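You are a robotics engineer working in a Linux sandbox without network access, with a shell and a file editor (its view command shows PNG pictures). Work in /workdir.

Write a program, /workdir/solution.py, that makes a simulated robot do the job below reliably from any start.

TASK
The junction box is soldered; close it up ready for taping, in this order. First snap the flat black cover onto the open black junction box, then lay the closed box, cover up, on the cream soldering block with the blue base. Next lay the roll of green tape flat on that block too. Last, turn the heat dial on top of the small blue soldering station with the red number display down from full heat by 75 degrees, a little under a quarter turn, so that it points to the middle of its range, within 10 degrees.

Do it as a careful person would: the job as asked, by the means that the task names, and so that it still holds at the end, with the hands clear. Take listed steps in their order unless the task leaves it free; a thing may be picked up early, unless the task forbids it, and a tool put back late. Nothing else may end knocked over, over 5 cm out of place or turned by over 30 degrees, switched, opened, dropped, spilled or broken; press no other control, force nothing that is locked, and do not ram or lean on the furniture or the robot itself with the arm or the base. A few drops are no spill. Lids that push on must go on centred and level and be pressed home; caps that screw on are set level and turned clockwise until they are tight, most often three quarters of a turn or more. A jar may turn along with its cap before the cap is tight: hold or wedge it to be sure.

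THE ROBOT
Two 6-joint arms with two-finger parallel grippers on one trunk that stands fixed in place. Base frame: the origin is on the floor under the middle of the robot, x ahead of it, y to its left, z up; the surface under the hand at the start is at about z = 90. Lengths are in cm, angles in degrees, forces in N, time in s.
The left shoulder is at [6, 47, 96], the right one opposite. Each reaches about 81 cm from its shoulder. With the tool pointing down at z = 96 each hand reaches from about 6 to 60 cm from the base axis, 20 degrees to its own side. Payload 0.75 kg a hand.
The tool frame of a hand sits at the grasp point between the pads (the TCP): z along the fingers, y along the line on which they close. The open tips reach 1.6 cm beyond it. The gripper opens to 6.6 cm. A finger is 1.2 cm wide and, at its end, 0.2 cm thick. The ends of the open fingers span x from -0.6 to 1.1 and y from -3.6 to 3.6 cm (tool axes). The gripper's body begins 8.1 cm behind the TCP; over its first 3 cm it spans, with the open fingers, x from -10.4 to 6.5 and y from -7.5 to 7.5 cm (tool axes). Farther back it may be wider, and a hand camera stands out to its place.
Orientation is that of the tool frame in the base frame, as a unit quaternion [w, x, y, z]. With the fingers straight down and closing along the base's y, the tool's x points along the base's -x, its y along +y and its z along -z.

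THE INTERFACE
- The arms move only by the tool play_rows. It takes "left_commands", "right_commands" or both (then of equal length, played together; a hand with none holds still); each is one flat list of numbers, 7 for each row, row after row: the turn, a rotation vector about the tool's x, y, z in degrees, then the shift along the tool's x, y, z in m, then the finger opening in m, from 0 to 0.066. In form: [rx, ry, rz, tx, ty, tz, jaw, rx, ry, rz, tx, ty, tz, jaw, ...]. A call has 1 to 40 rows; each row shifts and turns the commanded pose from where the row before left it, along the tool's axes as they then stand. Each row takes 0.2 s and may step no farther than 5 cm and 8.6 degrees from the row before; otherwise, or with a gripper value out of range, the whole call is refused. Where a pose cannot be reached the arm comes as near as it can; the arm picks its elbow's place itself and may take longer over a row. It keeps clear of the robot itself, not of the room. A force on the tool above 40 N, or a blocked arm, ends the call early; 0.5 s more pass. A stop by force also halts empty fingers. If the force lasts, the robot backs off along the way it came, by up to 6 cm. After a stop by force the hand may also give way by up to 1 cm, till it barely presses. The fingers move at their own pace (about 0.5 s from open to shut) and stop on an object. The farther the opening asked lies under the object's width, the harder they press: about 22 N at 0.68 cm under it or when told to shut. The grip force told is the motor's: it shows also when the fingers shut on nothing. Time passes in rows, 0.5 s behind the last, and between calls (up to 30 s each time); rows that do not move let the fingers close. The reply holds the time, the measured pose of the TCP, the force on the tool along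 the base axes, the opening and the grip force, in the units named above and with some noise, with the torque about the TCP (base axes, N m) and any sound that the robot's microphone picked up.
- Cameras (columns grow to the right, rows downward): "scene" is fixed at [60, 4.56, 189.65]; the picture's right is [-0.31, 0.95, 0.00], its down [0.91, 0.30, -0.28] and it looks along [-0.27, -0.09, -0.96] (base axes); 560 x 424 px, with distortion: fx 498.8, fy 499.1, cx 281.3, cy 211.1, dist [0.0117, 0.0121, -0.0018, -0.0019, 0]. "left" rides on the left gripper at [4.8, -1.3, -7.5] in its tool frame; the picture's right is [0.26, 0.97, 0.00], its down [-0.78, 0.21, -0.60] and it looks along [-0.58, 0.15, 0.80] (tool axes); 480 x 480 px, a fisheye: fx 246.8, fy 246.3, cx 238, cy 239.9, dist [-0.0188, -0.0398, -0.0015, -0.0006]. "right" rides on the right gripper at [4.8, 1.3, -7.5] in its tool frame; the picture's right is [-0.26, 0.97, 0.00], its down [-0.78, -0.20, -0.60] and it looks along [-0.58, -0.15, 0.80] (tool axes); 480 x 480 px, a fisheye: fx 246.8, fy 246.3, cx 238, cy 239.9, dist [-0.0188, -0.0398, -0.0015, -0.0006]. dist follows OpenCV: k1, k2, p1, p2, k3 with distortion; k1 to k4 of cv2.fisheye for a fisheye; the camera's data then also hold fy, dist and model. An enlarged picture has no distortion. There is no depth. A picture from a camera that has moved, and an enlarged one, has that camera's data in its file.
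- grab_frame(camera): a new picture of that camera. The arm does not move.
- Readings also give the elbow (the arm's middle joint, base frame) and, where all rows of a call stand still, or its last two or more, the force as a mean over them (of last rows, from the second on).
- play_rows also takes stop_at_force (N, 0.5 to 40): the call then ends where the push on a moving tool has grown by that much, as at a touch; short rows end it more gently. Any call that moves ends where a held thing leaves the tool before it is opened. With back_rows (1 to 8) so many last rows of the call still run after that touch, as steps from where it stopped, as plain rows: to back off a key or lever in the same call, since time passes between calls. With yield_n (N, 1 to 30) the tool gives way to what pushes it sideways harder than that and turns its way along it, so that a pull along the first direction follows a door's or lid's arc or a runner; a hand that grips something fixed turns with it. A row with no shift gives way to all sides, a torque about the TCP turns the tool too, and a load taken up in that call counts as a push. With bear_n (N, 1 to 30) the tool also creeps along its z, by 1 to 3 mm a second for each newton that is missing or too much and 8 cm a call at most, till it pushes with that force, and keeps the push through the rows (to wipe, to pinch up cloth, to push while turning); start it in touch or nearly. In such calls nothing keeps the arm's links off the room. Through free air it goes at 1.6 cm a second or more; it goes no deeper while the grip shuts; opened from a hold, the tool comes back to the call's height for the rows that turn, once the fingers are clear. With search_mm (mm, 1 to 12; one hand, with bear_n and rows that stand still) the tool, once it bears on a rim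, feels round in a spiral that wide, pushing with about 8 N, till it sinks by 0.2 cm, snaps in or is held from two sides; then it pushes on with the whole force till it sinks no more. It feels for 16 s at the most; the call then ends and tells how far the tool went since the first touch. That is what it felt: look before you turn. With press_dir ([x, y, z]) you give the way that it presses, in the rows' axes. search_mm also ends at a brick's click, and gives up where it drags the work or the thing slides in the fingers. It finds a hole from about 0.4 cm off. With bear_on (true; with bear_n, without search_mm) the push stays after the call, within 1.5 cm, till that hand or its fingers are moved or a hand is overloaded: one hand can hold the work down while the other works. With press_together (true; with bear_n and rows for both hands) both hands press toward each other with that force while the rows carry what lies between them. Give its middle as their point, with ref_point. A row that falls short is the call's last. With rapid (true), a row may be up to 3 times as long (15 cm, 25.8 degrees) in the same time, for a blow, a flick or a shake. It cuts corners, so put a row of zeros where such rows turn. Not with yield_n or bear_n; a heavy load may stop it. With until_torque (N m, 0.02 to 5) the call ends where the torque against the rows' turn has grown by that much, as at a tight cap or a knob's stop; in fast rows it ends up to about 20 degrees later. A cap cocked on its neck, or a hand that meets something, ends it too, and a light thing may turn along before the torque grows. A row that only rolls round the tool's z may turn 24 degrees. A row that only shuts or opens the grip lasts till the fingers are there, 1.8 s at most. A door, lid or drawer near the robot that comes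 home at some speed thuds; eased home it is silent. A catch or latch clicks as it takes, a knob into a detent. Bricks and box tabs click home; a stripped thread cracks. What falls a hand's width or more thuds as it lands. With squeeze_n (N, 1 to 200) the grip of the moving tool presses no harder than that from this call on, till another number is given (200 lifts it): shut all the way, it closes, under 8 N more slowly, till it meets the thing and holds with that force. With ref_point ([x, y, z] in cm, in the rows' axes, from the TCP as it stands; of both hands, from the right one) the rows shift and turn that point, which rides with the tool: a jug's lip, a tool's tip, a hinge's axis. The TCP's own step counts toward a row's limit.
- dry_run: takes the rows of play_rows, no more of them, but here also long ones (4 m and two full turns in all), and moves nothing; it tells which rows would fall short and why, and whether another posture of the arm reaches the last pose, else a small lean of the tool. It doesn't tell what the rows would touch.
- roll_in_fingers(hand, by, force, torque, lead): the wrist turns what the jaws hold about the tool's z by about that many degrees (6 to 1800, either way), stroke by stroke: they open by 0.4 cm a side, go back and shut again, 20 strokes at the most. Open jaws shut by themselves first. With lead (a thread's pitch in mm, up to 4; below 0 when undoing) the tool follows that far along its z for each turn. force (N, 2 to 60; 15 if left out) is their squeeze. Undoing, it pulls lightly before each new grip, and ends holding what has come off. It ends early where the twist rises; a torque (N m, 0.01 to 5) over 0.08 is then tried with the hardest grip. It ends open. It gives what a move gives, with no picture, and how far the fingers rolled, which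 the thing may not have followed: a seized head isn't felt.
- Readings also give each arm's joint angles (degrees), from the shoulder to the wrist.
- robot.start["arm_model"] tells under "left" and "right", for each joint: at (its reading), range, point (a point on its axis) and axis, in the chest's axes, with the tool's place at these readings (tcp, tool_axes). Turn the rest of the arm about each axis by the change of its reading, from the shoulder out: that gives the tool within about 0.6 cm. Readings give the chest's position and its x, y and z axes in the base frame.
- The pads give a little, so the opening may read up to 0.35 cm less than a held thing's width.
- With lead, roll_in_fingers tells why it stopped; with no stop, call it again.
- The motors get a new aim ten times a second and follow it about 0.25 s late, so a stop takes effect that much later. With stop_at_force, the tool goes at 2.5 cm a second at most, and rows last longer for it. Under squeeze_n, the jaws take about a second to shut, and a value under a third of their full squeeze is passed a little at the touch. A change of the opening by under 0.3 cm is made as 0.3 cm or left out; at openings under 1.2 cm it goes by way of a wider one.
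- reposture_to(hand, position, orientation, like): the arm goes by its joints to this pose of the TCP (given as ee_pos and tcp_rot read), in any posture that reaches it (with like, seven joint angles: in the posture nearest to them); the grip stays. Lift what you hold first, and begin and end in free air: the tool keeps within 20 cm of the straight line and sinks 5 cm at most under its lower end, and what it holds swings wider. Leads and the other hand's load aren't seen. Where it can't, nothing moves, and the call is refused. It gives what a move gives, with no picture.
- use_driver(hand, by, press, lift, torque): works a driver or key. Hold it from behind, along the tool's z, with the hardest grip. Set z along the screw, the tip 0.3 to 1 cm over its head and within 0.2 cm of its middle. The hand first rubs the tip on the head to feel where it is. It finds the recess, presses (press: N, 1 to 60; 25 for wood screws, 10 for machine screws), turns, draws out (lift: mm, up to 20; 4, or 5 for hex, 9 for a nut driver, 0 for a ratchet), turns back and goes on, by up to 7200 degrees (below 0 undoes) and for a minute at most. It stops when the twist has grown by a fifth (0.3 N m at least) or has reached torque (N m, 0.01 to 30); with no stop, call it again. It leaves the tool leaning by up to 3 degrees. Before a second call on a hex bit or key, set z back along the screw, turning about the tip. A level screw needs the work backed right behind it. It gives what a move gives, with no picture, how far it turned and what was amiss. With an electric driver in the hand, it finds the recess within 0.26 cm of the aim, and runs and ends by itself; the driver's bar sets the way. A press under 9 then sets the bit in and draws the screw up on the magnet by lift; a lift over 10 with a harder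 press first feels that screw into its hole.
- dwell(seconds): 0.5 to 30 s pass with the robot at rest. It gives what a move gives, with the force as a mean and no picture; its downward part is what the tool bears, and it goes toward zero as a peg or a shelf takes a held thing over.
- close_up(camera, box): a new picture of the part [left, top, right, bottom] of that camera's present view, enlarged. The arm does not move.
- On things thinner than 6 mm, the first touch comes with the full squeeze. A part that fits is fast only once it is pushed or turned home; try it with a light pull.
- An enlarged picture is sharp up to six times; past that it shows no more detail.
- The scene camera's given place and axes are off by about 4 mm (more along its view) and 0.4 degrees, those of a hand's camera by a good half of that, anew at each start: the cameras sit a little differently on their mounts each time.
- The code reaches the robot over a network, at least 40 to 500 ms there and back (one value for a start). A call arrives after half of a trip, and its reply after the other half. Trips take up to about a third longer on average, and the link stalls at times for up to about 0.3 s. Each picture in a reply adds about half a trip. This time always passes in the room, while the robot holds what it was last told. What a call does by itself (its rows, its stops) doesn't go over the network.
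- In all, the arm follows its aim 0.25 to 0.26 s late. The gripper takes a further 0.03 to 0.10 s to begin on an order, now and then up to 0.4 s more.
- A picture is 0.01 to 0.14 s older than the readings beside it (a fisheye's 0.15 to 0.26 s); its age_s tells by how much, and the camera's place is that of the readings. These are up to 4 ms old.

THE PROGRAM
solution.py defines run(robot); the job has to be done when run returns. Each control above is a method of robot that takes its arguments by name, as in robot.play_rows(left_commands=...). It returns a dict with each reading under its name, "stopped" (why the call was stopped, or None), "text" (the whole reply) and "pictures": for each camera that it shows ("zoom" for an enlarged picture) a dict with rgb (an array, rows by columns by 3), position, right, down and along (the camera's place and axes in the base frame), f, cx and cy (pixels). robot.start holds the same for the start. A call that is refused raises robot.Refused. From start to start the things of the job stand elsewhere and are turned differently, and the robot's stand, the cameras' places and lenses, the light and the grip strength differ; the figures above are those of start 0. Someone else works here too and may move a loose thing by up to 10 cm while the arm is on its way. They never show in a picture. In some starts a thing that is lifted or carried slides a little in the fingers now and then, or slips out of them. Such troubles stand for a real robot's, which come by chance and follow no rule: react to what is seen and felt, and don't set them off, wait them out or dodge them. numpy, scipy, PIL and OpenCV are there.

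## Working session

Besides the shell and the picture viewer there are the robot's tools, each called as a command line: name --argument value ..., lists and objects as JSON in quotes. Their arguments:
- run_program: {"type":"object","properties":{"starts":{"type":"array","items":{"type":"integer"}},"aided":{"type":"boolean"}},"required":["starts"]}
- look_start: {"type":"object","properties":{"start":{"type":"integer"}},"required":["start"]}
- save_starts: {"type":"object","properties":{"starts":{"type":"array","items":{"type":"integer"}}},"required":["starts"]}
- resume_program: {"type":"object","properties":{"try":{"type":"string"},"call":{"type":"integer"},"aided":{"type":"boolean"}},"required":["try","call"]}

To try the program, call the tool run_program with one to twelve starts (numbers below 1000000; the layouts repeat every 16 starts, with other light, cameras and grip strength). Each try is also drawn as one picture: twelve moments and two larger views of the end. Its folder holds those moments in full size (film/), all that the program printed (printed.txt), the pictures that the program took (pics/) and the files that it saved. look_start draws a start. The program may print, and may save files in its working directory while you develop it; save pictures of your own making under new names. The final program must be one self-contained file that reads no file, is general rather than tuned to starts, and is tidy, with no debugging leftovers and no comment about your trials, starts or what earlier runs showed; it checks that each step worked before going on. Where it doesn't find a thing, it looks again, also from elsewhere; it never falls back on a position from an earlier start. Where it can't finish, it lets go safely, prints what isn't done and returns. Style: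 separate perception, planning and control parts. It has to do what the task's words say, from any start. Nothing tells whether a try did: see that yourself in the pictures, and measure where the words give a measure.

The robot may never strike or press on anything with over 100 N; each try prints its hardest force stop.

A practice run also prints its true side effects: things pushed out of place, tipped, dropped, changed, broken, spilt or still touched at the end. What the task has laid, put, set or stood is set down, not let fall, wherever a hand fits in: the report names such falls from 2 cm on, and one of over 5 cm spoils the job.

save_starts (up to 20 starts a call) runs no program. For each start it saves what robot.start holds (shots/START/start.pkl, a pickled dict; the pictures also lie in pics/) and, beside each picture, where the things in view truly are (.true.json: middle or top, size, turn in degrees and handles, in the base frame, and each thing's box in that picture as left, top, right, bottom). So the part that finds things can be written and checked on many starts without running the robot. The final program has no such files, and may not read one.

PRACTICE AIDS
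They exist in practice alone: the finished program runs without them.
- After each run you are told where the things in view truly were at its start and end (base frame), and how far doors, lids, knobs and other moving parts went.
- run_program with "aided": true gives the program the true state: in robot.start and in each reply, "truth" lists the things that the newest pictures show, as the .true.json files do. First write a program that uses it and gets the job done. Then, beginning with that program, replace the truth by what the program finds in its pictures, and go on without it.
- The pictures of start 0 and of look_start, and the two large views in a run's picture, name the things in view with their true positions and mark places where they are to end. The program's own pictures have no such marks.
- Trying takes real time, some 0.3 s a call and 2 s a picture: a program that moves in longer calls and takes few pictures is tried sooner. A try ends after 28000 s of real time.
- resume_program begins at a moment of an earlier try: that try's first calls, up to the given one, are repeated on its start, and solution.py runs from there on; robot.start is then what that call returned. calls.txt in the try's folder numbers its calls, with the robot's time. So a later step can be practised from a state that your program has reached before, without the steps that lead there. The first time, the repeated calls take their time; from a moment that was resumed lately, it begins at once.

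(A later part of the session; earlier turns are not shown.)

View /workdir/view/a.png

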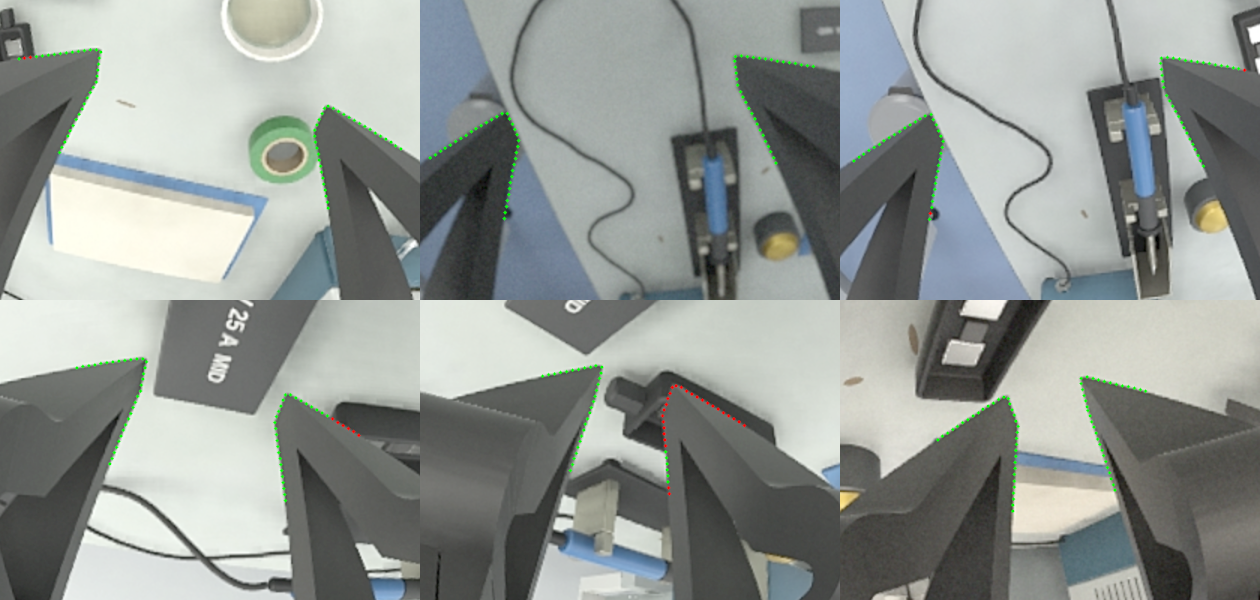

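```bash
cd /workdir && ls -la . src dev && cat dev/build.sh && cat src/p0_head.py src/p1_geometry.py src/p2_shapes.py
```

```text
.:
total 40
drwxr-xr-x  9 agent agent 4096 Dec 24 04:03 .
drwxr-xr-x 22 root  root  4096 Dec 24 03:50 ..
drwxr-xr-x  2 agent agent 4096 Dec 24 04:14 dev
drwxr-xr-x  2 agent agent 4096 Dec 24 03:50 pics
drwxr-xr-x 10 agent agent 4096 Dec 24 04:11 runs
drwxr-xr-x 22 agent agent 4096 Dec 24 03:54 shots
-rw-r--r--  1 agent agent 4013 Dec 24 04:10 solution.py
drwxr-xr-x  2 agent agent 4096 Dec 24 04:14 src
drwxr-xr-x  3 agent agent 4096 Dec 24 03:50 start0
drwxr-xr-x  2 agent agent 4096 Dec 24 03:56 view

dev:
total 124
drwxr-xr-x 2 agent agent  4096 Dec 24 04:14 .
drwxr-xr-x 9 agent agent  4096 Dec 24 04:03 ..
-rw-r--r-- 1 agent agent   536 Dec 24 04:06 P.pkl
-rw-r--r-- 1 agent agent   452 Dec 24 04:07 a2.py
-rw-r--r-- 1 agent agent  1768 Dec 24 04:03 a3.py
-rw-r--r-- 1 agent agent  2038 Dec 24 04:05 a4.py
-rw-r--r-- 1 agent agent  1404 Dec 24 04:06 a5.py
-rw-r--r-- 1 agent agent   609 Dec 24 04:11 a6.py
-rw-r--r-- 1 agent agent  2693 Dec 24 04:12 a7.py
-rw-r--r-- 1 agent agent  2913 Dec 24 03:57 base.py
-rwxr-xr-x 1 agent agent   126 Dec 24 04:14 build.sh
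-rw-r--r-- 1 agent agent  1374 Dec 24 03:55 e1.py
-rw-r--r-- 1 agent agent   697 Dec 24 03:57 e2.py
-rw-r--r-- 1 agent agent  2466 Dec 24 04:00 e3.py
-rw-r--r-- 1 agent agent   981 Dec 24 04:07 e4.py
-rw-r--r-- 1 agent agent  1100 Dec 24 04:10 e5.py
-rw-r--r-- 1 agent agent 10327 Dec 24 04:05 fit0.py
-rw-r--r-- 1 agent agent  1220 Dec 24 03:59 kin.py
-rw-r--r-- 1 agent agent 29764 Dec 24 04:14 lib.py
-rw-r--r-- 1 agent agent   870 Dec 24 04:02 mont.py
-rw-r--r-- 1 agent agent   880 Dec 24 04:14 t1.py
-rw-r--r-- 1 agent agent   904 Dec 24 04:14 util.py

src:
total 48
drwxr-xr-x 2 agent agent  4096 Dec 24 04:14 .
drwxr-xr-x 9 agent agent  4096 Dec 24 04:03 ..
-rw-r--r-- 1 agent agent   459 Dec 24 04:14 p0_head.py
-rw-r--r-- 1 agent agent  5743 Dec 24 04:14 p1_geometry.py
-rw-r--r-- 1 agent agent  2504 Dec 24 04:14 p2_shapes.py
-rw-r--r-- 1 agent agent  5528 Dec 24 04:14 p3_view.py
-rw-r--r-- 1 agent agent 11829 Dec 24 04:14 p4_belief.py
-rw-r--r-- 1 agent agent  3701 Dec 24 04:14 p5_top.py
#!/bin/bash
# usage: build.sh [extra dev file ...]
cd /workdir; cat src/p*.py > dev/lib.py; cat dev/lib.py "$@" > solution.py
"""Close a junction box, lay it and a roll of tape on a soldering block, and turn a heat dial down.

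Perception fits shape models to the pictures and keeps one joint estimate of the things, the
cameras and the arms' reading errors. Planning picks grasps and places that are in reach and clear.
Control drives the soft arms. The job at the end strings these together and checks every step.
"""
from collections import namedtuple
from itertools import product

import cv2
import numpy as np
from scipy.spatial.transform import Rotation

# ======================================================================================
# Geometry. Lengths are in cm, angles in degrees, poses are 4 x 4 matrices.
# ======================================================================================

UP = np.array([0.0, 0.0, 1.0])


def unit(v):
    v = np.asarray(v, float)
    return v / np.maximum(np.linalg.norm(v, axis=-1, keepdims=True), 1e-12)


def wrap(angle, period=360.0):
    return (angle + period / 2) % period - period / 2


def toward(heading):
    return np.array([np.cos(np.radians(heading)), np.sin(np.radians(heading)), 0.0])


def heading_of(v):
    return float(np.degrees(np.arctan2(v[1], v[0])))


def turn(rotvec):
    return cv2.Rodrigues(np.radians(np.asarray(rotvec, float)))[0]


def turn_vector(matrix):
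    return np.degrees(Rotation.from_matrix(matrix).as_rotvec())


def frame(position=(0, 0, 0), axes=np.eye(3)):
    pose = np.eye(4)
    pose[:3, :3], pose[:3, 3] = axes, position
    return pose


def upright(position, heading):
    return frame(position, turn(UP * heading))


def inverse(pose):
    return frame(-pose[:3, :3].T @ pose[:3, 3], pose[:3, :3].T)


def apply(pose, points):
    return np.asarray(points, float) @ pose[:3, :3].T + pose[:3, 3]


def shifted(pose, shift):
    return frame(pose[:3, 3] + shift, pose[:3, :3])


def nudged(pose, change):
    """The pose after a shift and a turn (six numbers) along its own axes."""
    return pose @ frame(change[:3], turn(change[3:]))


def tilt_of(pose):
    return float(np.degrees(np.arccos(np.clip(pose[2, 2], -1, 1))))


def blend(start, end, share):
    swing = turn(share * turn_vector(start[:3, :3].T @ end[:3, :3]))
    return frame(start[:3, 3] + share * (end[:3, 3] - start[:3, 3]), start[:3, :3] @ swing)


def difference(start, end):
    """The shift and turn (six numbers, along the axes of start) that lead from start to end."""
    step = inverse(start) @ end
    return np.r_[step[:3, 3], turn_vector(step[:3, :3])]


def proper(axes):
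    return Rotation.from_matrix(np.array(axes).T).as_matrix()


class Chain:
    """The kinematics of one arm, as its motors read it."""

    MOVING = [0, 1, 3, 4, 5, 6]

    def __init__(self, start, side):
        model = start["arm_model"][side]
        chest = frame(start["chest position"], proper(start["chest axes"]))
        self.rest = np.array(model["at"])[self.MOVING]
        self.limits = np.array(model["range"])[self.MOVING]
        self.points = apply(chest, model["point"])[self.MOVING]
        self.axes = unit(np.array(model["axis"])[self.MOVING]) @ chest[:3, :3].T
        self.tool = chest @ frame(model["tcp"], proper(model["tool_axes"]))
        self.shoulder = self.points[1]
        stations = [self.shoulder, self.points[2], self.points[4], self.tool[:3, 3]]
        self.upper, self.fore, self.hand = np.linalg.norm(np.diff(stations, axis=0), axis=1)

    def links(self, joints):
        """The tool's pose, and a point on each joint's axis with that axis."""
        motion, points, axes = np.eye(4), [], []
        for point, axis, angle in zip(self.points, self.axes, joints - self.rest):
            points.append(apply(motion, point))
            axes.append(motion[:3, :3] @ axis)
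            swing = turn(axis * angle)
            motion = motion @ frame(point - swing @ point, swing)
        return motion @ self.tool, np.array(points), np.array(axes)

    def forward(self, joints):
        return self.links(joints)[0]

    def solve(self, pose, near):
        """The joint angles nearest to the given ones that put the tool at the pose, or close to it."""
        joints = np.array(near, float)
        for _ in range(40):
            tool, points, axes = self.links(joints)
            error = np.r_[pose[:3, 3] - tool[:3, 3],
                          self.hand * np.radians(turn_vector(pose[:3, :3] @ tool[:3, :3].T))]
            if np.abs(error).max() < 1e-4:
                break
            rates = np.hstack([np.cross(axes, tool[:3, 3] - points), self.hand * axes])
            step = np.degrees(np.linalg.solve(rates @ rates.T + 0.01 * np.eye(6), rates @ error))
            joints += step * min(1.0, 10 / np.abs(step).max())
        return joints

    def torques(self, joints, force):
        """The joint torques (N m) with which the tool exerts the force."""
        tool, points, axes = self.links(joints)
        return np.cross(axes, tool[:3, 3] - points) @ force / 100

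    def weight_torques(self, joints):
        """Roughly, the torques (N m) of the arm's own weight about its joints."""
        tool, points, axes = self.links(joints)
        centres = [0.3 * points[1] + 0.7 * points[2], points[2:4].mean(0), points[3:5].mean(0),
                   apply(tool, (0, 0, -15)), apply(tool, (-1.5, 0, -9))]
        torques = np.zeros(6)
        for link, (weight, centre) in enumerate(zip((8, 3.5, 4, 2, 6), centres), 2):
            torques[:link] -= weight * np.cross(axes[:link], centre - points[:link])[:, 2] / 100
        return torques

    def bends(self, pose):
        """How far the elbow and the wrist are from straight with the tool at the pose."""
        span = pose[:3, 3] - self.hand * pose[:3, 2] - self.shoulder
        length = np.linalg.norm(span)
        if length >= self.upper + self.fore:
            return 0.0, 0.0
        along = (length ** 2 + self.upper ** 2 - self.fore ** 2) / (2 * length)
        rise = np.sqrt(max(self.upper ** 2 - along ** 2, 0))
        upper = along * unit(span) + rise * unit(UP - span * span[2] / length ** 2)
        fore = unit(span - upper)
        return tuple(np.degrees(np.arccos(np.clip([unit(upper) @ fore, fore @ pose[:3, 2]], -1, 1))))


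# ======================================================================================
# Shapes. Each is a list of convex parts in the thing's own frame, z = 0 at its foot.
# ======================================================================================

BENCH = 90.0
SIDES = ("left", "right")

# colour: the contrast that marks the part's outline, or None for a part that only hides others.
Part = namedtuple("Part", "corners bevel colour")


def slab(length, width, low, high, colour, bevel=0.0, corner=0.0, middle=0.0):
    corner = max(corner, bevel)
    ring = [np.array([middle + sx * (length / 2 - corner), sy * (width / 2 - corner), 0])
            + (corner - bevel) * toward(90 * quarter + angle)
            for quarter, (sx, sy) in enumerate([(1, 1), (-1, 1), (-1, -1), (1, -1)])
            for angle in ((0, 45, 90) if corner > bevel else (45,))]
    return Part(np.array([p + UP * z for p in ring for z in (low + bevel, high - bevel)]), bevel, colour)


def drum(radius, low, high, colour, sides=36, pose=np.eye(4)):
    corners = [radius * toward(360 * k / sides) + UP * z for k in range(sides) for z in (low, high)]
    return Part(apply(pose, corners), 0.0, colour)


def finger_shape(gap):
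    """Both fingers in the tool's frame, each from sections given as z, x range and y range."""
    pieces = [("dark", (1.57, (-0.12, 0.84), (0.0, 0.18)), (-1.4, (-1.22, 1.42), (0.31, 1.55))),
              (None, (-1.2, (-1.2, 1.45), (0.25, 1.55)), (-6.5, (-3.0, 2.0), (0.6, 3.2))),
              (None, (-4.0, (-1.0, 2.8), (0.7, 3.0)), (-8.0, (-2.0, 2.8), (0.7, 3.0)))]
    return [Part(np.array([(x, sign * (gap / 2 + y), z) for z, xs, ys in sections for x in xs for y in ys]),
                 0.0, colour) for sign in (1, -1) for colour, *sections in pieces]


BOX_SIZE = (7.0, 3.6, 1.65)
COVER_SIZE = (7.3, 3.9, 0.7)
COVER_PLUG = 0.4
TAPE_RADIUS, TAPE_BORE, TAPE_HEIGHT = 3.1, 1.75, 1.9
BLOCK_SIZE = (20.6, 12.5, 2.0)
COVER_SEAT = frame((0, 0, BOX_SIZE[2] - COVER_PLUG))

BOX = [slab(*BOX_SIZE[:2], 0, 1.6, "dark", bevel=0.19, corner=0.42),
       drum(0.67, 3.2, 4.94, "dark", sides=12, pose=frame((0, 0, 0.76), turn((0, 90, 0))))]
COVER = [slab(*COVER_SIZE[:2], COVER_PLUG, COVER_SIZE[2], "dark", bevel=0.1),
         slab(6.4, 3.0, 0, COVER_PLUG, None)]
TAPE = [drum(TAPE_RADIUS, 0, TAPE_HEIGHT, "green")]
BLOCK = [slab(23, 15, 0, 0.42, "blue", bevel=0.2), slab(*BLOCK_SIZE[:2], 0.4, BLOCK_SIZE[2], None)]
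SHAPES = {"box": BOX, "cover": COVER, "tape": TAPE, "block": BLOCK}
```

```bash
cd /workdir && cat src/p3_view.py src/p4_belief.py src/p5_top.py
```

```text
# ======================================================================================
# Perception: pictures
# ======================================================================================


def ramp(values, zero, one):
    return np.clip((values - zero) / (one - zero), 0, 1).astype(np.float32)


class View:
    """One picture, with its camera model and its colours taken against those of the bench."""

    def __init__(self, camera, picture, white=None):
        self.camera = camera
        self.focal = np.array([picture["f"], picture.get("fy", picture["f"])])
        self.centre = np.array([picture["cx"], picture["cy"]])
        self.distortion = picture.get("dist")
        self.fisheye = picture.get("model") == "fisheye"
        self.pose = frame(picture["position"], proper([picture[k] for k in ("right", "down", "along")]))
        self.size = np.array(picture["rgb"].shape[1::-1])
        levels = np.log(cv2.GaussianBlur(picture["rgb"].astype(np.float32), (0, 0), 0.7) + 25)
        self.white = self._bench_colour(levels) if white is None else white
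        red, green, blue = np.moveaxis(levels - self.white, -1, 0)
        light = (red + green + blue) / 3
        self.contrast = {"light": light, "dark": -light, "blue": blue - red, "cream": 3 * (red - blue),
                         "green": 2 * (green - np.maximum(red, blue)), "red": red - np.maximum(green, blue)}

    @staticmethod
    def _bench_colour(levels):
        """The commonest of the brighter, nearly grey colours."""
        colours = levels[::4, ::4].reshape(-1, 3)
        grey = colours[np.ptp(colours, axis=1) <= max(0.25, np.percentile(np.ptp(colours, axis=1), 30))]
        light = grey.mean(1)
        return np.median(grey[light > np.percentile(light, 90) - 0.3], axis=0)

    def pixels(self, points):
        """Where points, given in the camera's frame, lie in the picture."""
        x, y, z = np.moveaxis(points, -1, 0)
        if self.fisheye:
            radius = np.hypot(x, y) + 1e-9
            angle = np.minimum(np.arctan2(radius, z), 1.35)
            scale = angle * np.polyval([*self.distortion[::-1], 1], angle ** 2) / radius
            x, y = x * scale, y * scale
        else:
            x, y = x / np.maximum(z, 1e-3), y / np.maximum(z, 1e-3)
            if self.distortion is not None:
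                k1, k2, p1, p2, k3 = self.distortion
                r2 = x * x + y * y
                scale = np.polyval([k3, k2, k1, 1], r2)
                x, y = (x * scale + 2 * p1 * x * y + p2 * (r2 + 2 * x * x),
                        y * scale + 2 * p2 * x * y + p1 * (r2 + 2 * y * y))
        return np.stack([x, y], -1) * self.focal + self.centre

    def holds(self, pixels, margin=0):
        inside = ((pixels >= margin) & (pixels <= self.size - 1 - margin)).all(-1)
        if self.fisheye:
            inside &= np.linalg.norm(pixels - self.centre, axis=-1) < 0.97 * self.focal[0] - margin
        return inside

    def sample(self, colour, pixels):
        pixels = np.array(pixels, np.float32, ndmin=3)
        return cv2.remap(self.contrast[colour], pixels, None, cv2.INTER_LINEAR, borderMode=cv2.BORDER_REPLICATE)

    def share(self, colour, pixels):
        """From 0 to 1, how clearly the pixels have that colour."""
        return ramp(self.sample(colour, pixels), *{"dark": (0.3, 0.5), "cream": (0.0, 0.2)}.get(colour, (0.15, 0.4)))

    def edges(self, colour, pixels, normals, reach):
        """Along each normal, the offset and the strength of the best step out of that colour."""
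        steps = np.arange(-np.ceil(reach.max()) - 2, np.ceil(reach.max()) + 2.1, 0.5)
        line = pixels[:, None] + normals[:, None] * steps[:, None]
        beside = (normals[:, ::-1] * (1, -1))[:, None]
        profile = sum(self.sample(colour, line + k * beside) for k in (-1, 0, 1)) / 3
        fall, steps = profile[:, :-4] - profile[:, 4:], steps[2:-2]
        best = 1 + np.argmax((fall * np.exp(-0.5 * (steps / (reach[:, None] + 1)) ** 4))[:, 1:-1], axis=1)
        before, peak, after = (fall[np.arange(len(best)), best + k] for k in (-1, 0, 1))
        between = 0.5 * (before - after) / np.minimum(before - 2 * peak + after, -1e-6)
        return steps[best] + 0.5 * np.clip(between, -1, 1), peak


def silhouette(corners, bevel, spacing):
    """Of a convex part in a camera's frame: points on its outline, their outward normals, and the
    planes through the camera that bound it. The spacing is an angle in radians."""
    rays = unit(corners)
    middle = unit(rays.mean(0))
    for _ in range(20):
        if (rays @ middle).min() > 0.1:
            break
        middle = unit(middle + 0.15 * rays[np.argmin(rays @ middle)])
    across = np.linalg.svd(middle[None])[2][1:]
    flat = rays @ across.T / np.maximum(rays @ middle, 0.02)[:, None]
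    order = cv2.convexHull((1000 * flat).astype(np.float32), returnPoints=False).ravel()
    starts, ends = corners[order], corners[np.roll(order, -1)]
    planes = unit(np.cross(starts, ends))
    planes *= -np.sign((planes @ rays.mean(0)).sum())
    run = np.r_[0, np.cumsum(np.linalg.norm(unit(starts) - unit(ends), axis=1))]
    marks = np.arange(spacing / 2, run[-1], spacing)
    edge = np.searchsorted(run, marks) - 1
    share = (marks - run[edge]) / np.diff(run)[edge]
    near, far = share * np.linalg.norm(starts[edge], axis=1), (1 - share) * np.linalg.norm(ends[edge], axis=1)
    points = starts[edge] + (near / (near + far))[:, None] * (ends - starts)[edge]
    return points + bevel * planes[edge], planes[edge], planes


# ======================================================================================
# Perception: one joint estimate of things, cameras and arms
# ======================================================================================

# parent: None for a thing that stands free, else the hand or the thing that it rides on.
Thing = namedtuple("Thing", "shape parent anchor")
Outline = namedtuple("Outline", "name colour points pixels normals")
Match = namedtuple("Match", "hits misses")


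def lying(shift, swing):
    """The spread of a pose that is level and at a known height."""
    return np.array([shift, shift, 0.005, 0.02, 0.02, swing])


def loose(shift, swing):
    return np.array([shift] * 3 + [swing] * 3)


def confirms(match, share=0.75, least=15):
    return match.hits >= max(least, share * (match.hits + match.misses))


class Belief:
    """A Gaussian over the things' poses, the cameras' mounts and the arms' joint errors."""

    BACKDROPS = ("block", "station")

    def __init__(self, start):
        self.mean, self.cov, self.slots, self.things = np.zeros(0), np.zeros((0, 0)), {}, {}
        self.chains = {side: Chain(start, side) for side in SIDES}
        self.mounts, self.joints, self.loads = {}, {}, {}
        self._reset("scene camera", [0.4, 0.4, 0.8, 0.4, 0.4, 0.4])
        for side, chain in self.chains.items():
            self.mounts[side] = inverse(chain.tool) @ View(side, start["pictures"][side]).pose
            self._reset(side + " camera", loose(0.25, 0.3))
            self._reset(side + " offsets", [1.5, 2.0, 2.0, 3.0, 3.0, 2.5])
            self._reset(side + " sag", [0.01, 0.15, 0.3, 0.6, 0.5, 0.01])
            self.set_posture(side, chain.rest, start[side + "_finger_gap"])

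    def _reset(self, name, spread):
        if name not in self.slots:
            self.slots[name] = slice(len(self.mean), len(self.mean) + 6)
            self.mean, self.cov = np.pad(self.mean, (0, 6)), np.pad(self.cov, (0, 6))
        slot = self.slots[name]
        self.mean[slot] = self.cov[slot] = self.cov[:, slot] = 0
        self.loosen(name, spread)

    def loosen(self, name, spread):
        self.cov[self.slots[name], self.slots[name]] += np.diag(np.square(spread))

    def put(self, name, pose, spread, parent=None):
        """Take it that the thing is at that pose in the base frame, and from now on rides on parent."""
        anchor = inverse(self.pose(parent)) @ pose if parent else pose
        self.things[name] = Thing(SHAPES[name], parent, anchor)
        self._reset(name, spread)

    def forget(self, name):
        self.things.pop(name, None)

    def set_posture(self, side, joints, gap):
        self.joints[side], self.loads[side] = joints, self.chains[side].weight_torques(joints)
        self.things[side + " fingers"] = Thing(finger_shape(gap), side, np.eye(4))
        self._reset(side + " fingers", loose(0.01, 0.05))
        self._reset(side, loose(0.03, 0.1))

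    def pose(self, name, state=None):
        """The pose of a thing, or the true pose of a hand's tool, in the base frame."""
        state = self.mean if state is None else state
        if name in SIDES:
            base = self.chains[name].forward(self.joints[name] + self._joint_error(name, self.loads[name], state))
        else:
            _, parent, base = self.things[name]
            base = self.pose(parent, state) @ base if parent else base
        return nudged(base, state[self.slots[name]])

    def _joint_error(self, side, load, state):
        return state[self.slots[side + " offsets"]] + state[self.slots[side + " sag"]] * load

    def joints_for(self, side, pose, near):
        """The joint readings at which the tool truly is at the pose."""
        chain = self.chains[side]
        true = chain.solve(pose, near)
        rough = true - self._joint_error(side, chain.weight_torques(true), self.mean)
        return true - self._joint_error(side, chain.weight_torques(rough), self.mean)

    def camera_pose(self, view, state=None):
        state = self.mean if state is None else state
        given = self.pose(view.camera, state) @ self.mounts[view.camera] if view.camera in SIDES else view.pose
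        return nudged(given, state[self.slots[view.camera + " camera"]])

    def observe(self, view, target=None, spread=None):
        """Refine the estimate with a picture, and tell how well each thing's outline matched.

        Things that do not match are left out of the update. With a target, which may have moved by
        the spread, the picture is used only if it confirms that thing."""
        saved = self.cov.copy()
        if spread is not None:
            self.loosen(target, spread)
        mean, cov, matches = self._fit(view, list(self.things))
        sound = [name for name, match in matches.items() if match.misses <= max(0.6 * match.hits, 2)]
        if sound and len(sound) < len(matches):
            mean, cov, better = self._fit(view, sound)
            matches.update(better)
        if sound and (target is None or confirms(matches[target])):
            self.mean, self.cov = mean, cov
        else:
            self.cov = saved
        return matches

    def _fit(self, view, names):
        """Seek edges near the predicted outlines and solve for the state, in ever narrower bands."""
        root = np.linalg.cholesky(self.cov + 1e-10 * np.eye(len(self.mean)))
        change = self._rough_camera(view, names, root)
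        matches = {name: Match(0, 0) for name in names}
        for band in (18, 12, 8, 5, 3, 2, 2):
            state = self.mean + root @ change
            outlines = self._outlines(view, names, state)
            if not outlines:
                return self.mean, self.cov, matches
            owners = np.array([o.name for o in outlines for _ in o.points])
            slopes, scales = self._slopes(view, outlines, state)
            slopes = slopes @ root
            noise = np.hypot(0.25, 0.015 * scales)
            reach = np.minimum(3 * np.linalg.norm(slopes, axis=1), band) + 2 * noise
            ends = np.cumsum([len(o.points) for o in outlines])
            offsets, strengths = np.hstack([view.edges(o.colour, o.pixels, o.normals, part)
                                            for o, part in zip(outlines, np.split(reach, ends))])
            crowding = np.maximum((owners[:, None] == owners).sum(1) / 20, 1)
            slack = np.maximum(1.5 * noise, reach / 4)
            wanted = offsets + slopes @ change
            for widening in (4, 2, 1, 1, 1):
                misfit = (wanted - slopes @ change) / (widening * slack)
                weights = ramp(strengths, 0.05, 0.2) / (1 + misfit ** 2) ** 2 / (crowding * noise ** 2)
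                information = np.eye(len(change)) + slopes.T @ (weights[:, None] * slopes)
                change = np.linalg.solve(information, slopes.T @ (weights * wanted))
        hit = (np.abs(wanted - slopes @ change) < 0.5 + 3 * noise) & (strengths > 0.08)
        blank = np.hstack([np.minimum(*(view.share(o.colour, o.pixels + k * o.normals) for k in (-3, 4)))
                           for o in outlines])[0] > 0.5
        for name in names:
            matches[name] = Match(int(hit[owners == name].sum()), int((~hit & ~blank)[owners == name].sum()))
        self.last_fit = (outlines, hit, blank, change @ change)  # DEV
        return self.mean + root @ change, root @ np.linalg.solve(information, root.T), matches

    def _outlines(self, view, names, state):
        """The stretches of the named things' outlines that nothing known hides."""
        seen_from = inverse(self.camera_pose(view, state))
        parts = []
        for name, thing in self.things.items():
            pose = seen_from @ self.pose(name, state)
            for part in thing.shape:
                corners = apply(pose, part.corners)
                if unit(corners.mean(0))[2] > 0.1:
                    margin = 3 / view.focal[0] + (part.bevel + 0.05) / np.linalg.norm(corners.mean(0))
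                    parts.append((name, part, pose, margin, *silhouette(corners, part.bevel, 5 / view.focal[0])))
        outlines = []
        for name, part, pose, _, points, normals, _ in parts:
            if name not in names or not part.colour:
                continue
            pixels = view.pixels(points)
            free = view.holds(pixels, 4)
            for owner, other, _, margin, _, _, planes in parts:
                if other is not part and (owner == name or owner not in self.BACKDROPS):
                    free &= (unit(points) @ planes.T).max(1) > margin
            if free.any():
                outward = unit(view.pixels(points + 0.01 * normals) - pixels)
                outlines.append(Outline(name, part.colour, apply(inverse(pose), points[free]), pixels[free],
                                        outward[free]))
        return outlines

    def _rates(self, function, names, state):
        """The derivative of a function of the state, which depends only on what the names stand for."""
        slots = set()
        for name in names:
            while name:
                slots |= {key for key in self.slots if key == name or key.startswith(name + " ")}
                name = self.things[name].parent if name in self.things else None
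        value = function(state)
        rates = np.zeros((len(value), len(state)))
        for index in (i for key in slots for i in range(len(state))[self.slots[key]]):
            moved = state.copy()
            moved[index] += 1e-4
            rates[:, index] = (function(moved) - value) / 1e-4
        return rates

    def _slopes(self, view, outlines, state):
        """How the outline points move along their normals with the state, and their pixels per cm."""
        names = {o.name for o in outlines}
        normals = np.vstack([o.normals for o in outlines])

        def in_camera(state):
            seen_from = inverse(self.camera_pose(view, state))
            poses = {name: seen_from @ self.pose(name, state) for name in names}
            return np.vstack([apply(poses[o.name], o.points) for o in outlines])

        slopes = self._rates(lambda s: (view.pixels(in_camera(s)) * normals).sum(1), names | {view.camera}, state)
        return slopes, view.focal[0] / np.linalg.norm(in_camera(state), axis=1)

    def _rough_camera(self, view, names, root):
        """For a hand camera whose pose is still uncertain: the change of state, in units of the spread,
        that best lays the things' outlines over their colours."""
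        camera = self.camera_pose(view)
        rates = self._rates(lambda s: difference(camera, self.camera_pose(view, s)), [view.camera], self.mean) @ root
        prior = rates @ rates.T
        outlines = self._outlines(view, [n for n in names if not self.things[n].parent], self.mean)
        if view.camera not in SIDES or np.trace(prior[3:, 3:]) < 3 or not outlines:
            return np.zeros(len(root))
        random, best, spread = np.random.default_rng(0), np.zeros(6), prior
        for count, depth in ((4000, 7), (1500, 5), (1000, 4), (1000, 3)):
            guesses = random.multivariate_normal(best, spread, count)
            swings = Rotation.from_rotvec(guesses[:, 3:], degrees=True).as_matrix()
            scores = -0.1 * (guesses * np.linalg.solve(prior, guesses.T).T).sum(1)
            for o in outlines:
                points = apply(inverse(camera) @ self.pose(o.name), o.points)
                pixels = view.pixels((points - guesses[:, None, :3]) @ swings)
                inner, outer = (view.share(o.colour, pixels + k * depth * o.normals) for k in (-0.7, 1))
                scores += ((inner - outer) * view.holds(pixels, depth)).sum(1)
            good = guesses[np.argsort(-scores)[:25]]
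            best, spread = good[0], 0.7 * np.cov(good.T) + 0.002 * prior
        return rates.T @ np.linalg.solve(prior, best)


# ======================================================================================
# Perception: finding things on the bench
# ======================================================================================


def oblong(length, width, middle=0.0):
    return lambda x, y: (np.abs(x - middle) <= length / 2) & (np.abs(y) <= width / 2)


def ring(inner, outer):
    return lambda x, y: (np.hypot(x, y) >= inner) & (np.hypot(x, y) <= outer)


def without(region, *holes):
    return lambda x, y: region(x, y) & ~np.any([hole(x, y) for hole in holes], axis=0)


def terminals(x, y):
    return oblong(1.1, 1.2, 1.4)(np.abs(x), y)


GLAND = oblong(0.9, 0.9, 4.35)
SURROUND = without(oblong(9.4, 6.0), oblong(8.2, 4.8))

# How each thing looks from above: the period of its heading, then weight, colour, height and region.
PATTERNS = {
    "tape": (1, [(1.0, "green", 1.9, ring(2.2, 2.9)), (-0.7, "green", 1.0, ring(4.0, 4.6)),
                 (-0.5, "green", 1.9, ring(0, 1.4))]),
    "block": (180, [(0.4, "cream", 2.0, oblong(19.5, 11.5)), (-0.6, "blue", 2.0, oblong(20, 12)),
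                    (0.7, "blue", 0.4, without(oblong(22.7, 14.7), oblong(21.6, 13.5)))]),
    "box": (360, [(0.7, "dark", 1.2, without(oblong(6.7, 3.3), oblong(5.2, 2.2))), (0.3, "dark", 0.8, GLAND),
                  (-0.5, "dark", 0.4, terminals), (-0.8, "dark", 0.8, without(SURROUND, oblong(3, 2.4, 4.3)))]),
    "cover": (180, [(0.6, "dark", 0.7, without(oblong(7.0, 3.6), oblong(4.6, 0.9))),
                    (0.4, "dark", 0.7, without(terminals, oblong(5, 0.8))), (-0.8, "dark", 0.7, SURROUND)]),
}


class TopView:
    """A picture laid out over the bench as if seen from straight above."""

    CELL = 0.2
    LOW, HIGH = np.array([16.0, -44.0]), np.array([90.0, 52.0])

    def __init__(self, view, camera_pose):
        self.view, self.seen_from, self.layers = view, inverse(camera_pose), {}
        self.x, self.y = np.meshgrid(*(np.arange(a, b, self.CELL) for a, b in zip(self.LOW, self.HIGH)),
                                     indexing="ij")

    def pixels(self, height):
        points = np.stack([self.x, self.y, np.full_like(self.x, BENCH + height)], -1)
        return self.view.pixels(apply(self.seen_from, points))

    def layer(self, colour, height):
        if (colour, height) not in self.layers:
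            pixels = self.pixels(height)
            self.layers[colour, height] = np.where(self.view.holds(pixels), self.view.share(colour, pixels),
                                                   np.float32(0.3))
        return self.layers[colour, height]

    def find(self, name, foot=0.0):
        """The pose at which the thing, with its foot that high over the bench, fits best, and how well."""
        period, regions = PATTERNS[name]
        span = np.arange(-70, 71) * self.CELL
        grid = np.stack([*np.meshgrid(span, span, indexing="ij"), np.zeros((len(span),) * 2)], -1)
        best = (None, -np.inf)
        for heading in range(0, period, 5):
            x, y, _ = np.moveaxis(grid @ turn(UP * heading), -1, 0)
            scores = 0
            for weight, colour, height, region in regions:
                mask = region(x, y)
                edge = min(min(axis.min(), len(span) - 1 - axis.max()) for axis in np.nonzero(mask))
                kernel = mask[edge:len(span) - edge, edge:len(span) - edge] * (weight / mask.sum())
                scores = scores + cv2.filter2D(self.layer(colour, foot + height), -1, kernel)
            cell = np.unravel_index(np.argmax(scores), scores.shape)
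            if scores[cell] > best[1]:
                best = upright((self.x[cell], self.y[cell], BENCH + foot), heading), float(scores[cell])
        return best
```

```bash
cd /workdir && cat dev/base.py dev/util.py dev/mont.py dev/t1.py
```

```text
import numpy as np, cv2, pickle, time
from scipy.spatial.transform import Rotation as Rot

def quat_to_mat(q):
    return Rot.from_quat([q[1], q[2], q[3], q[0]]).as_matrix()

def project(pic, pts):
    pts = np.atleast_2d(np.asarray(pts, float))
    R = np.array([pic['right'], pic['down'], pic['along']])
    c = (pts - pic['position']) @ R.T
    d = pic.get('dist'); fx = pic['f']; fy = pic.get('fy', fx)
    if pic.get('model') == 'fisheye':
        r = np.hypot(c[:, 0], c[:, 1]) + 1e-12
        t = np.arctan2(r, c[:, 2])
        td = t * (1 + d[0]*t**2 + d[1]*t**4 + d[2]*t**6 + d[3]*t**8)
        x, y = c[:, 0]*td/r, c[:, 1]*td/r
    else:
        x, y = c[:, 0]/c[:, 2], c[:, 1]/c[:, 2]
        if d is not None:
            r2 = x*x + y*y
            k = 1 + d[0]*r2 + d[1]*r2**2 + d[4]*r2**3
            x, y = x*k + 2*d[2]*x*y + d[3]*(r2+2*x*x), y*k + d[2]*(r2+2*y*y) + 2*d[3]*x*y
    return np.stack([fx*x + pic['cx'], fy*y + pic['cy']], 1)

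def down(yaw=0.0):
    return Rot.from_euler('z', yaw, degrees=True).as_matrix() @ np.diag([-1., 1., -1.])

class Arm:
    def __init__(s, robot, side):
        s.robot, s.side = robot, side
        s.last = robot.start
        s.p = np.array(robot.start[side+'_ee_pos']); s.R = quat_to_mat(robot.start[side+'_tcp_rot']); s.jaw = 6.6
    def rows(s, p, R, jaw, step=4.0, turn=8.0):
        rv = Rot.from_matrix(s.R.T @ R).as_rotvec()
        n = int(max(1, np.ceil(np.linalg.norm(p - s.p)/step), np.ceil(np.degrees(np.linalg.norm(rv))/turn)))
        out = []; Rc = s.R.copy()
        for i in range(n):
            out.append(list(np.degrees(rv)/n) + list(Rc.T @ (p - s.p)/n/100) + [jaw/100])
            Rc = Rc @ Rot.from_rotvec(rv/n).as_matrix()
        return out
    def move(s, p=None, R=None, jaw=None, step=4.0, still=0, **kw):
        p = s.p if p is None else np.array(p, float); R = s.R if R is None else R; jaw = s.jaw if jaw is None else jaw
        rows = s.rows(p, R, jaw, step) + [[0]*6+[jaw/100]]*still
        r = s.robot.play_rows(**{s.side+'_commands': [float(v) for row in rows for v in row]}, **kw)
        s.p, s.R, s.jaw, s.last = p, R, jaw, r
        return r
    def pos(s): return np.array(s.last[s.side+'_ee_pos'])
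    def rot(s): return quat_to_mat(s.last[s.side+'_tcp_rot'])

def pose(heading, lean):
    """Tool leaning by `lean` from straight down toward the heading; closes level, across the heading."""
    return Rot.from_euler('ZY', [heading, -lean], degrees=True).as_matrix() @ np.diag([-1., 1., -1.])

class Rec:
    def __init__(s, robot):
        s._r = robot; s.start = robot.start; s.Refused = robot.Refused; s.log = [('start', {}, robot.start)]
    def __getattr__(s, name):
        f = getattr(s._r, name)
        def g(**kw):
            r = f(**kw); s.log.append((name, kw, r)); return r
        return g
    def note(s, **kw): s.log[-1][2].update(kw)
    def save(s): pickle.dump(s.log, open('log.pkl', 'wb'))
import sys,pickle,json,time; sys.path.insert(0,'/workdir/dev')
from lib import *
from mont import *
np.set_printoptions(precision=2,suppress=True,linewidth=200)
NAMES=dict(box='middle junction box', cover='middle junction box lid', tape='insulating tape', block='soldering block')
def true_poses(truth):
    T = {t['name']: t for t in truth if 'centre' in t}; out = {}
    for k, n in NAMES.items():
        if n in T:
            t = T[n]; out[k] = upright(np.array([*t['centre'][:2], t['foot_top_z'][0]]) - (0.75*toward(t['yaw']) if k == 'box' else 0), t['yaw'])
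    if 'soldering heat dial' in T: out['station']=upright([*T['soldering heat dial']['centre'][:2],90],0)
    return out
def shot(i):
    st=pickle.load(open(f'/workdir/shots/{i}/start.pkl','rb'))
    return st,true_poses(sum([json.load(open(f'/workdir/shots/{i}/pics/000_{c}.true.json'))['things'] for c in ('scene','left','right')],[]))
import pickle,cv2,numpy as np,sys
def montage(ims,cols=3,h=480,gamma=0.6,out='view/a.png',labels=None):
    ims=[cv2.resize(i,(int(i.shape[1]*h/i.shape[0]),h),interpolation=cv2.INTER_AREA if i.shape[0]>h else cv2.INTER_CUBIC) for i in ims]
    ims=[(255*(i/255.)**gamma).astype(np.uint8) for i in ims]
    if labels:
        for i,l in zip(ims,labels): cv2.putText(i,str(l),(5,20),0,0.6,(0,0,255),2)
    rows=[np.hstack(ims[k:k+cols]) for k in range(0,len(ims),cols)]
    W=max(r.shape[1] for r in rows)
    cv2.imwrite(out,np.vstack([np.pad(r,((0,0),(0,W-r.shape[1]),(0,0))) for r in rows]))
def pic_of(e): return list(e[2]['pictures'].values())[0]
if __name__=='__main__':
    L=pickle.load(open(sys.argv[1]+'/log.pkl','rb'))
    ids=[int(x) for x in sys.argv[4:]]
    montage([pic_of(L[i])['rgb'][:,:,::-1] for i in ids],int(sys.argv[2]),int(sys.argv[3]),labels=ids)
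from util import *
for i in range(20):
    st,tp=shot(i); v=View('scene',st['pictures']['scene']); top=TopView(v,v.pose); out=[]; t=time.time()
    for n in ('box','cover','tape','block'):
        p,s=top.find(n); d=difference(tp[n],p); out.append(f"{n} {s:.2f} d={np.linalg.norm(d[:2]):.1f} a={wrap(d[5],PATTERNS[n][0]):.0f}")
    print(i,' | '.join(out),round(time.time()-t,1))
L=pickle.load(open('runs/008_start17/log.pkl','rb')); L2=pickle.load(open('runs/004_start0/log.pkl','rb')); ims=[]
for pic,h in ((pic_of(L[12]),97.5),(pic_of(L[12]),99.5),(pic_of(L2[7]),97.5)):
    v=View('scene',pic); x,y=np.meshgrid(np.arange(81,61,-0.04),np.arange(-5,-25,-0.04),indexing='ij')
    px=v.pixels(apply(inverse(v.pose),np.stack([x,y,x*0+h],-1))).astype(np.float32)
    ims.append(cv2.remap(pic['rgb'][:,:,::-1].copy(),px,None,cv2.INTER_CUBIC)); print(v.pose[:3,3])
montage(ims,3,500)
```

```bash
cd /workdir && sed -i 's/return oblong(1.1, 1.2, 1.4)(np.abs(x), y)/return oblong(1.1, 1.3, 1.4)(np.abs(x), y)/; s/without(terminals, oblong(5, 0.8))/without(terminals, oblong(5, 0.7))/' src/p5_top.py && cat src/p*.py > dev/lib.py && rm -f view/a.png && python3 dev/t1.py
```

```text
0 box 1.00 d=0.8 a=-3 | cover 0.96 d=0.6 a=0 | tape 0.99 d=0.8 a=0 | block 1.08 d=0.9 a=1 6.4
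1 box 1.00 d=0.6 a=1 | cover 0.80 d=0.4 a=0 | tape 0.98 d=0.6 a=0 | block 1.00 d=0.3 a=2 6.4
2 box 0.94 d=0.2 a=2 | cover 0.86 d=0.3 a=0 | tape 0.98 d=0.3 a=0 | block 0.96 d=0.5 a=1 7.6
3 box 0.98 d=0.5 a=0 | cover 0.93 d=0.3 a=0 | tape 0.99 d=0.5 a=0 | block 0.88 d=0.5 a=-2 7.7
4 box 0.90 d=1.2 a=-1 | cover 0.96 d=1.3 a=0 | tape 0.73 d=1.0 a=0 | block 1.04 d=0.9 a=1 8.7
5 box 0.99 d=0.5 a=-3 | cover 0.75 d=17.0 a=-5 | tape 1.00 d=0.5 a=0 | block 1.04 d=0.6 a=2 8.1
6 box 0.79 d=0.8 a=2 | cover 0.75 d=39.0 a=85 | tape 0.99 d=0.9 a=0 | block 0.94 d=0.7 a=2 10.0
7 box 0.99 d=1.2 a=0 | cover 0.92 d=1.2 a=0 | tape 0.99 d=1.1 a=0 | block 0.98 d=1.0 a=-1 7.6
8 box 1.00 d=0.3 a=-2 | cover 0.91 d=0.4 a=0 | tape 1.00 d=0.3 a=0 | block 1.02 d=0.3 a=-1 7.7
9 box 0.99 d=0.6 a=2 | cover 0.99 d=0.6 a=0 | tape 0.99 d=0.4 a=-0 | block 0.92 d=0.6 a=2 8.0
10 box 0.87 d=1.5 a=5 | cover 0.90 d=1.2 a=0 | tape 0.99 d=1.2 a=-0 | block 1.07 d=1.2 a=2 7.1
11 box 0.99 d=0.2 a=-1 | cover 0.99 d=0.2 a=0 | tape 1.00 d=0.2 a=-0 | block 0.95 d=0.2 a=2 7.0
12 box 0.95 d=0.9 a=-1 | cover 0.87 d=1.0 a=0 | tape 0.99 d=1.0 a=0 | block 0.95 d=0.9 a=-2 7.4
13 box 0.97 d=0.9 a=0 | cover 0.88 d=0.7 a=0 | tape 0.99 d=0.7 a=0 | block 1.00 d=0.8 a=-1 8.4
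14 box 0.99 d=1.6 a=1 | cover 0.87 d=1.6 a=0 | tape 1.00 d=1.5 a=0 | block 1.05 d=1.4 a=2 8.7
15 box 0.99 d=0.3 a=1 | cover 0.94 d=0.4 a=0 | tape 0.99 d=0.4 a=-0 | block 0.98 d=0.6 a=0 9.8
16 box 1.00 d=1.0 a=-3 | cover 0.85 d=1.0 a=0 | tape 0.99 d=0.8 a=0 | block 0.97 d=0.9 a=1 7.2
17 box 1.00 d=0.5 a=1 | cover 0.87 d=0.4 a=0 | tape 0.99 d=0.4 a=0 | block 0.98 d=0.4 a=2 6.8
18 box 0.90 d=0.6 a=2 | cover 0.85 d=0.4 a=0 | tape 0.98 d=0.3 a=0 | block 1.06 d=0.3 a=1 6.8
19 box 0.99 d=1.3 a=0 | cover 0.82 d=1.1 a=0 | tape 0.99 d=1.1 a=0 | block 0.91 d=0.9 a=-2 6.6
[ 43.76  -0.53 191.32]
[ 43.76  -0.53 191.32]
[ 60.     4.56 189.65]
```

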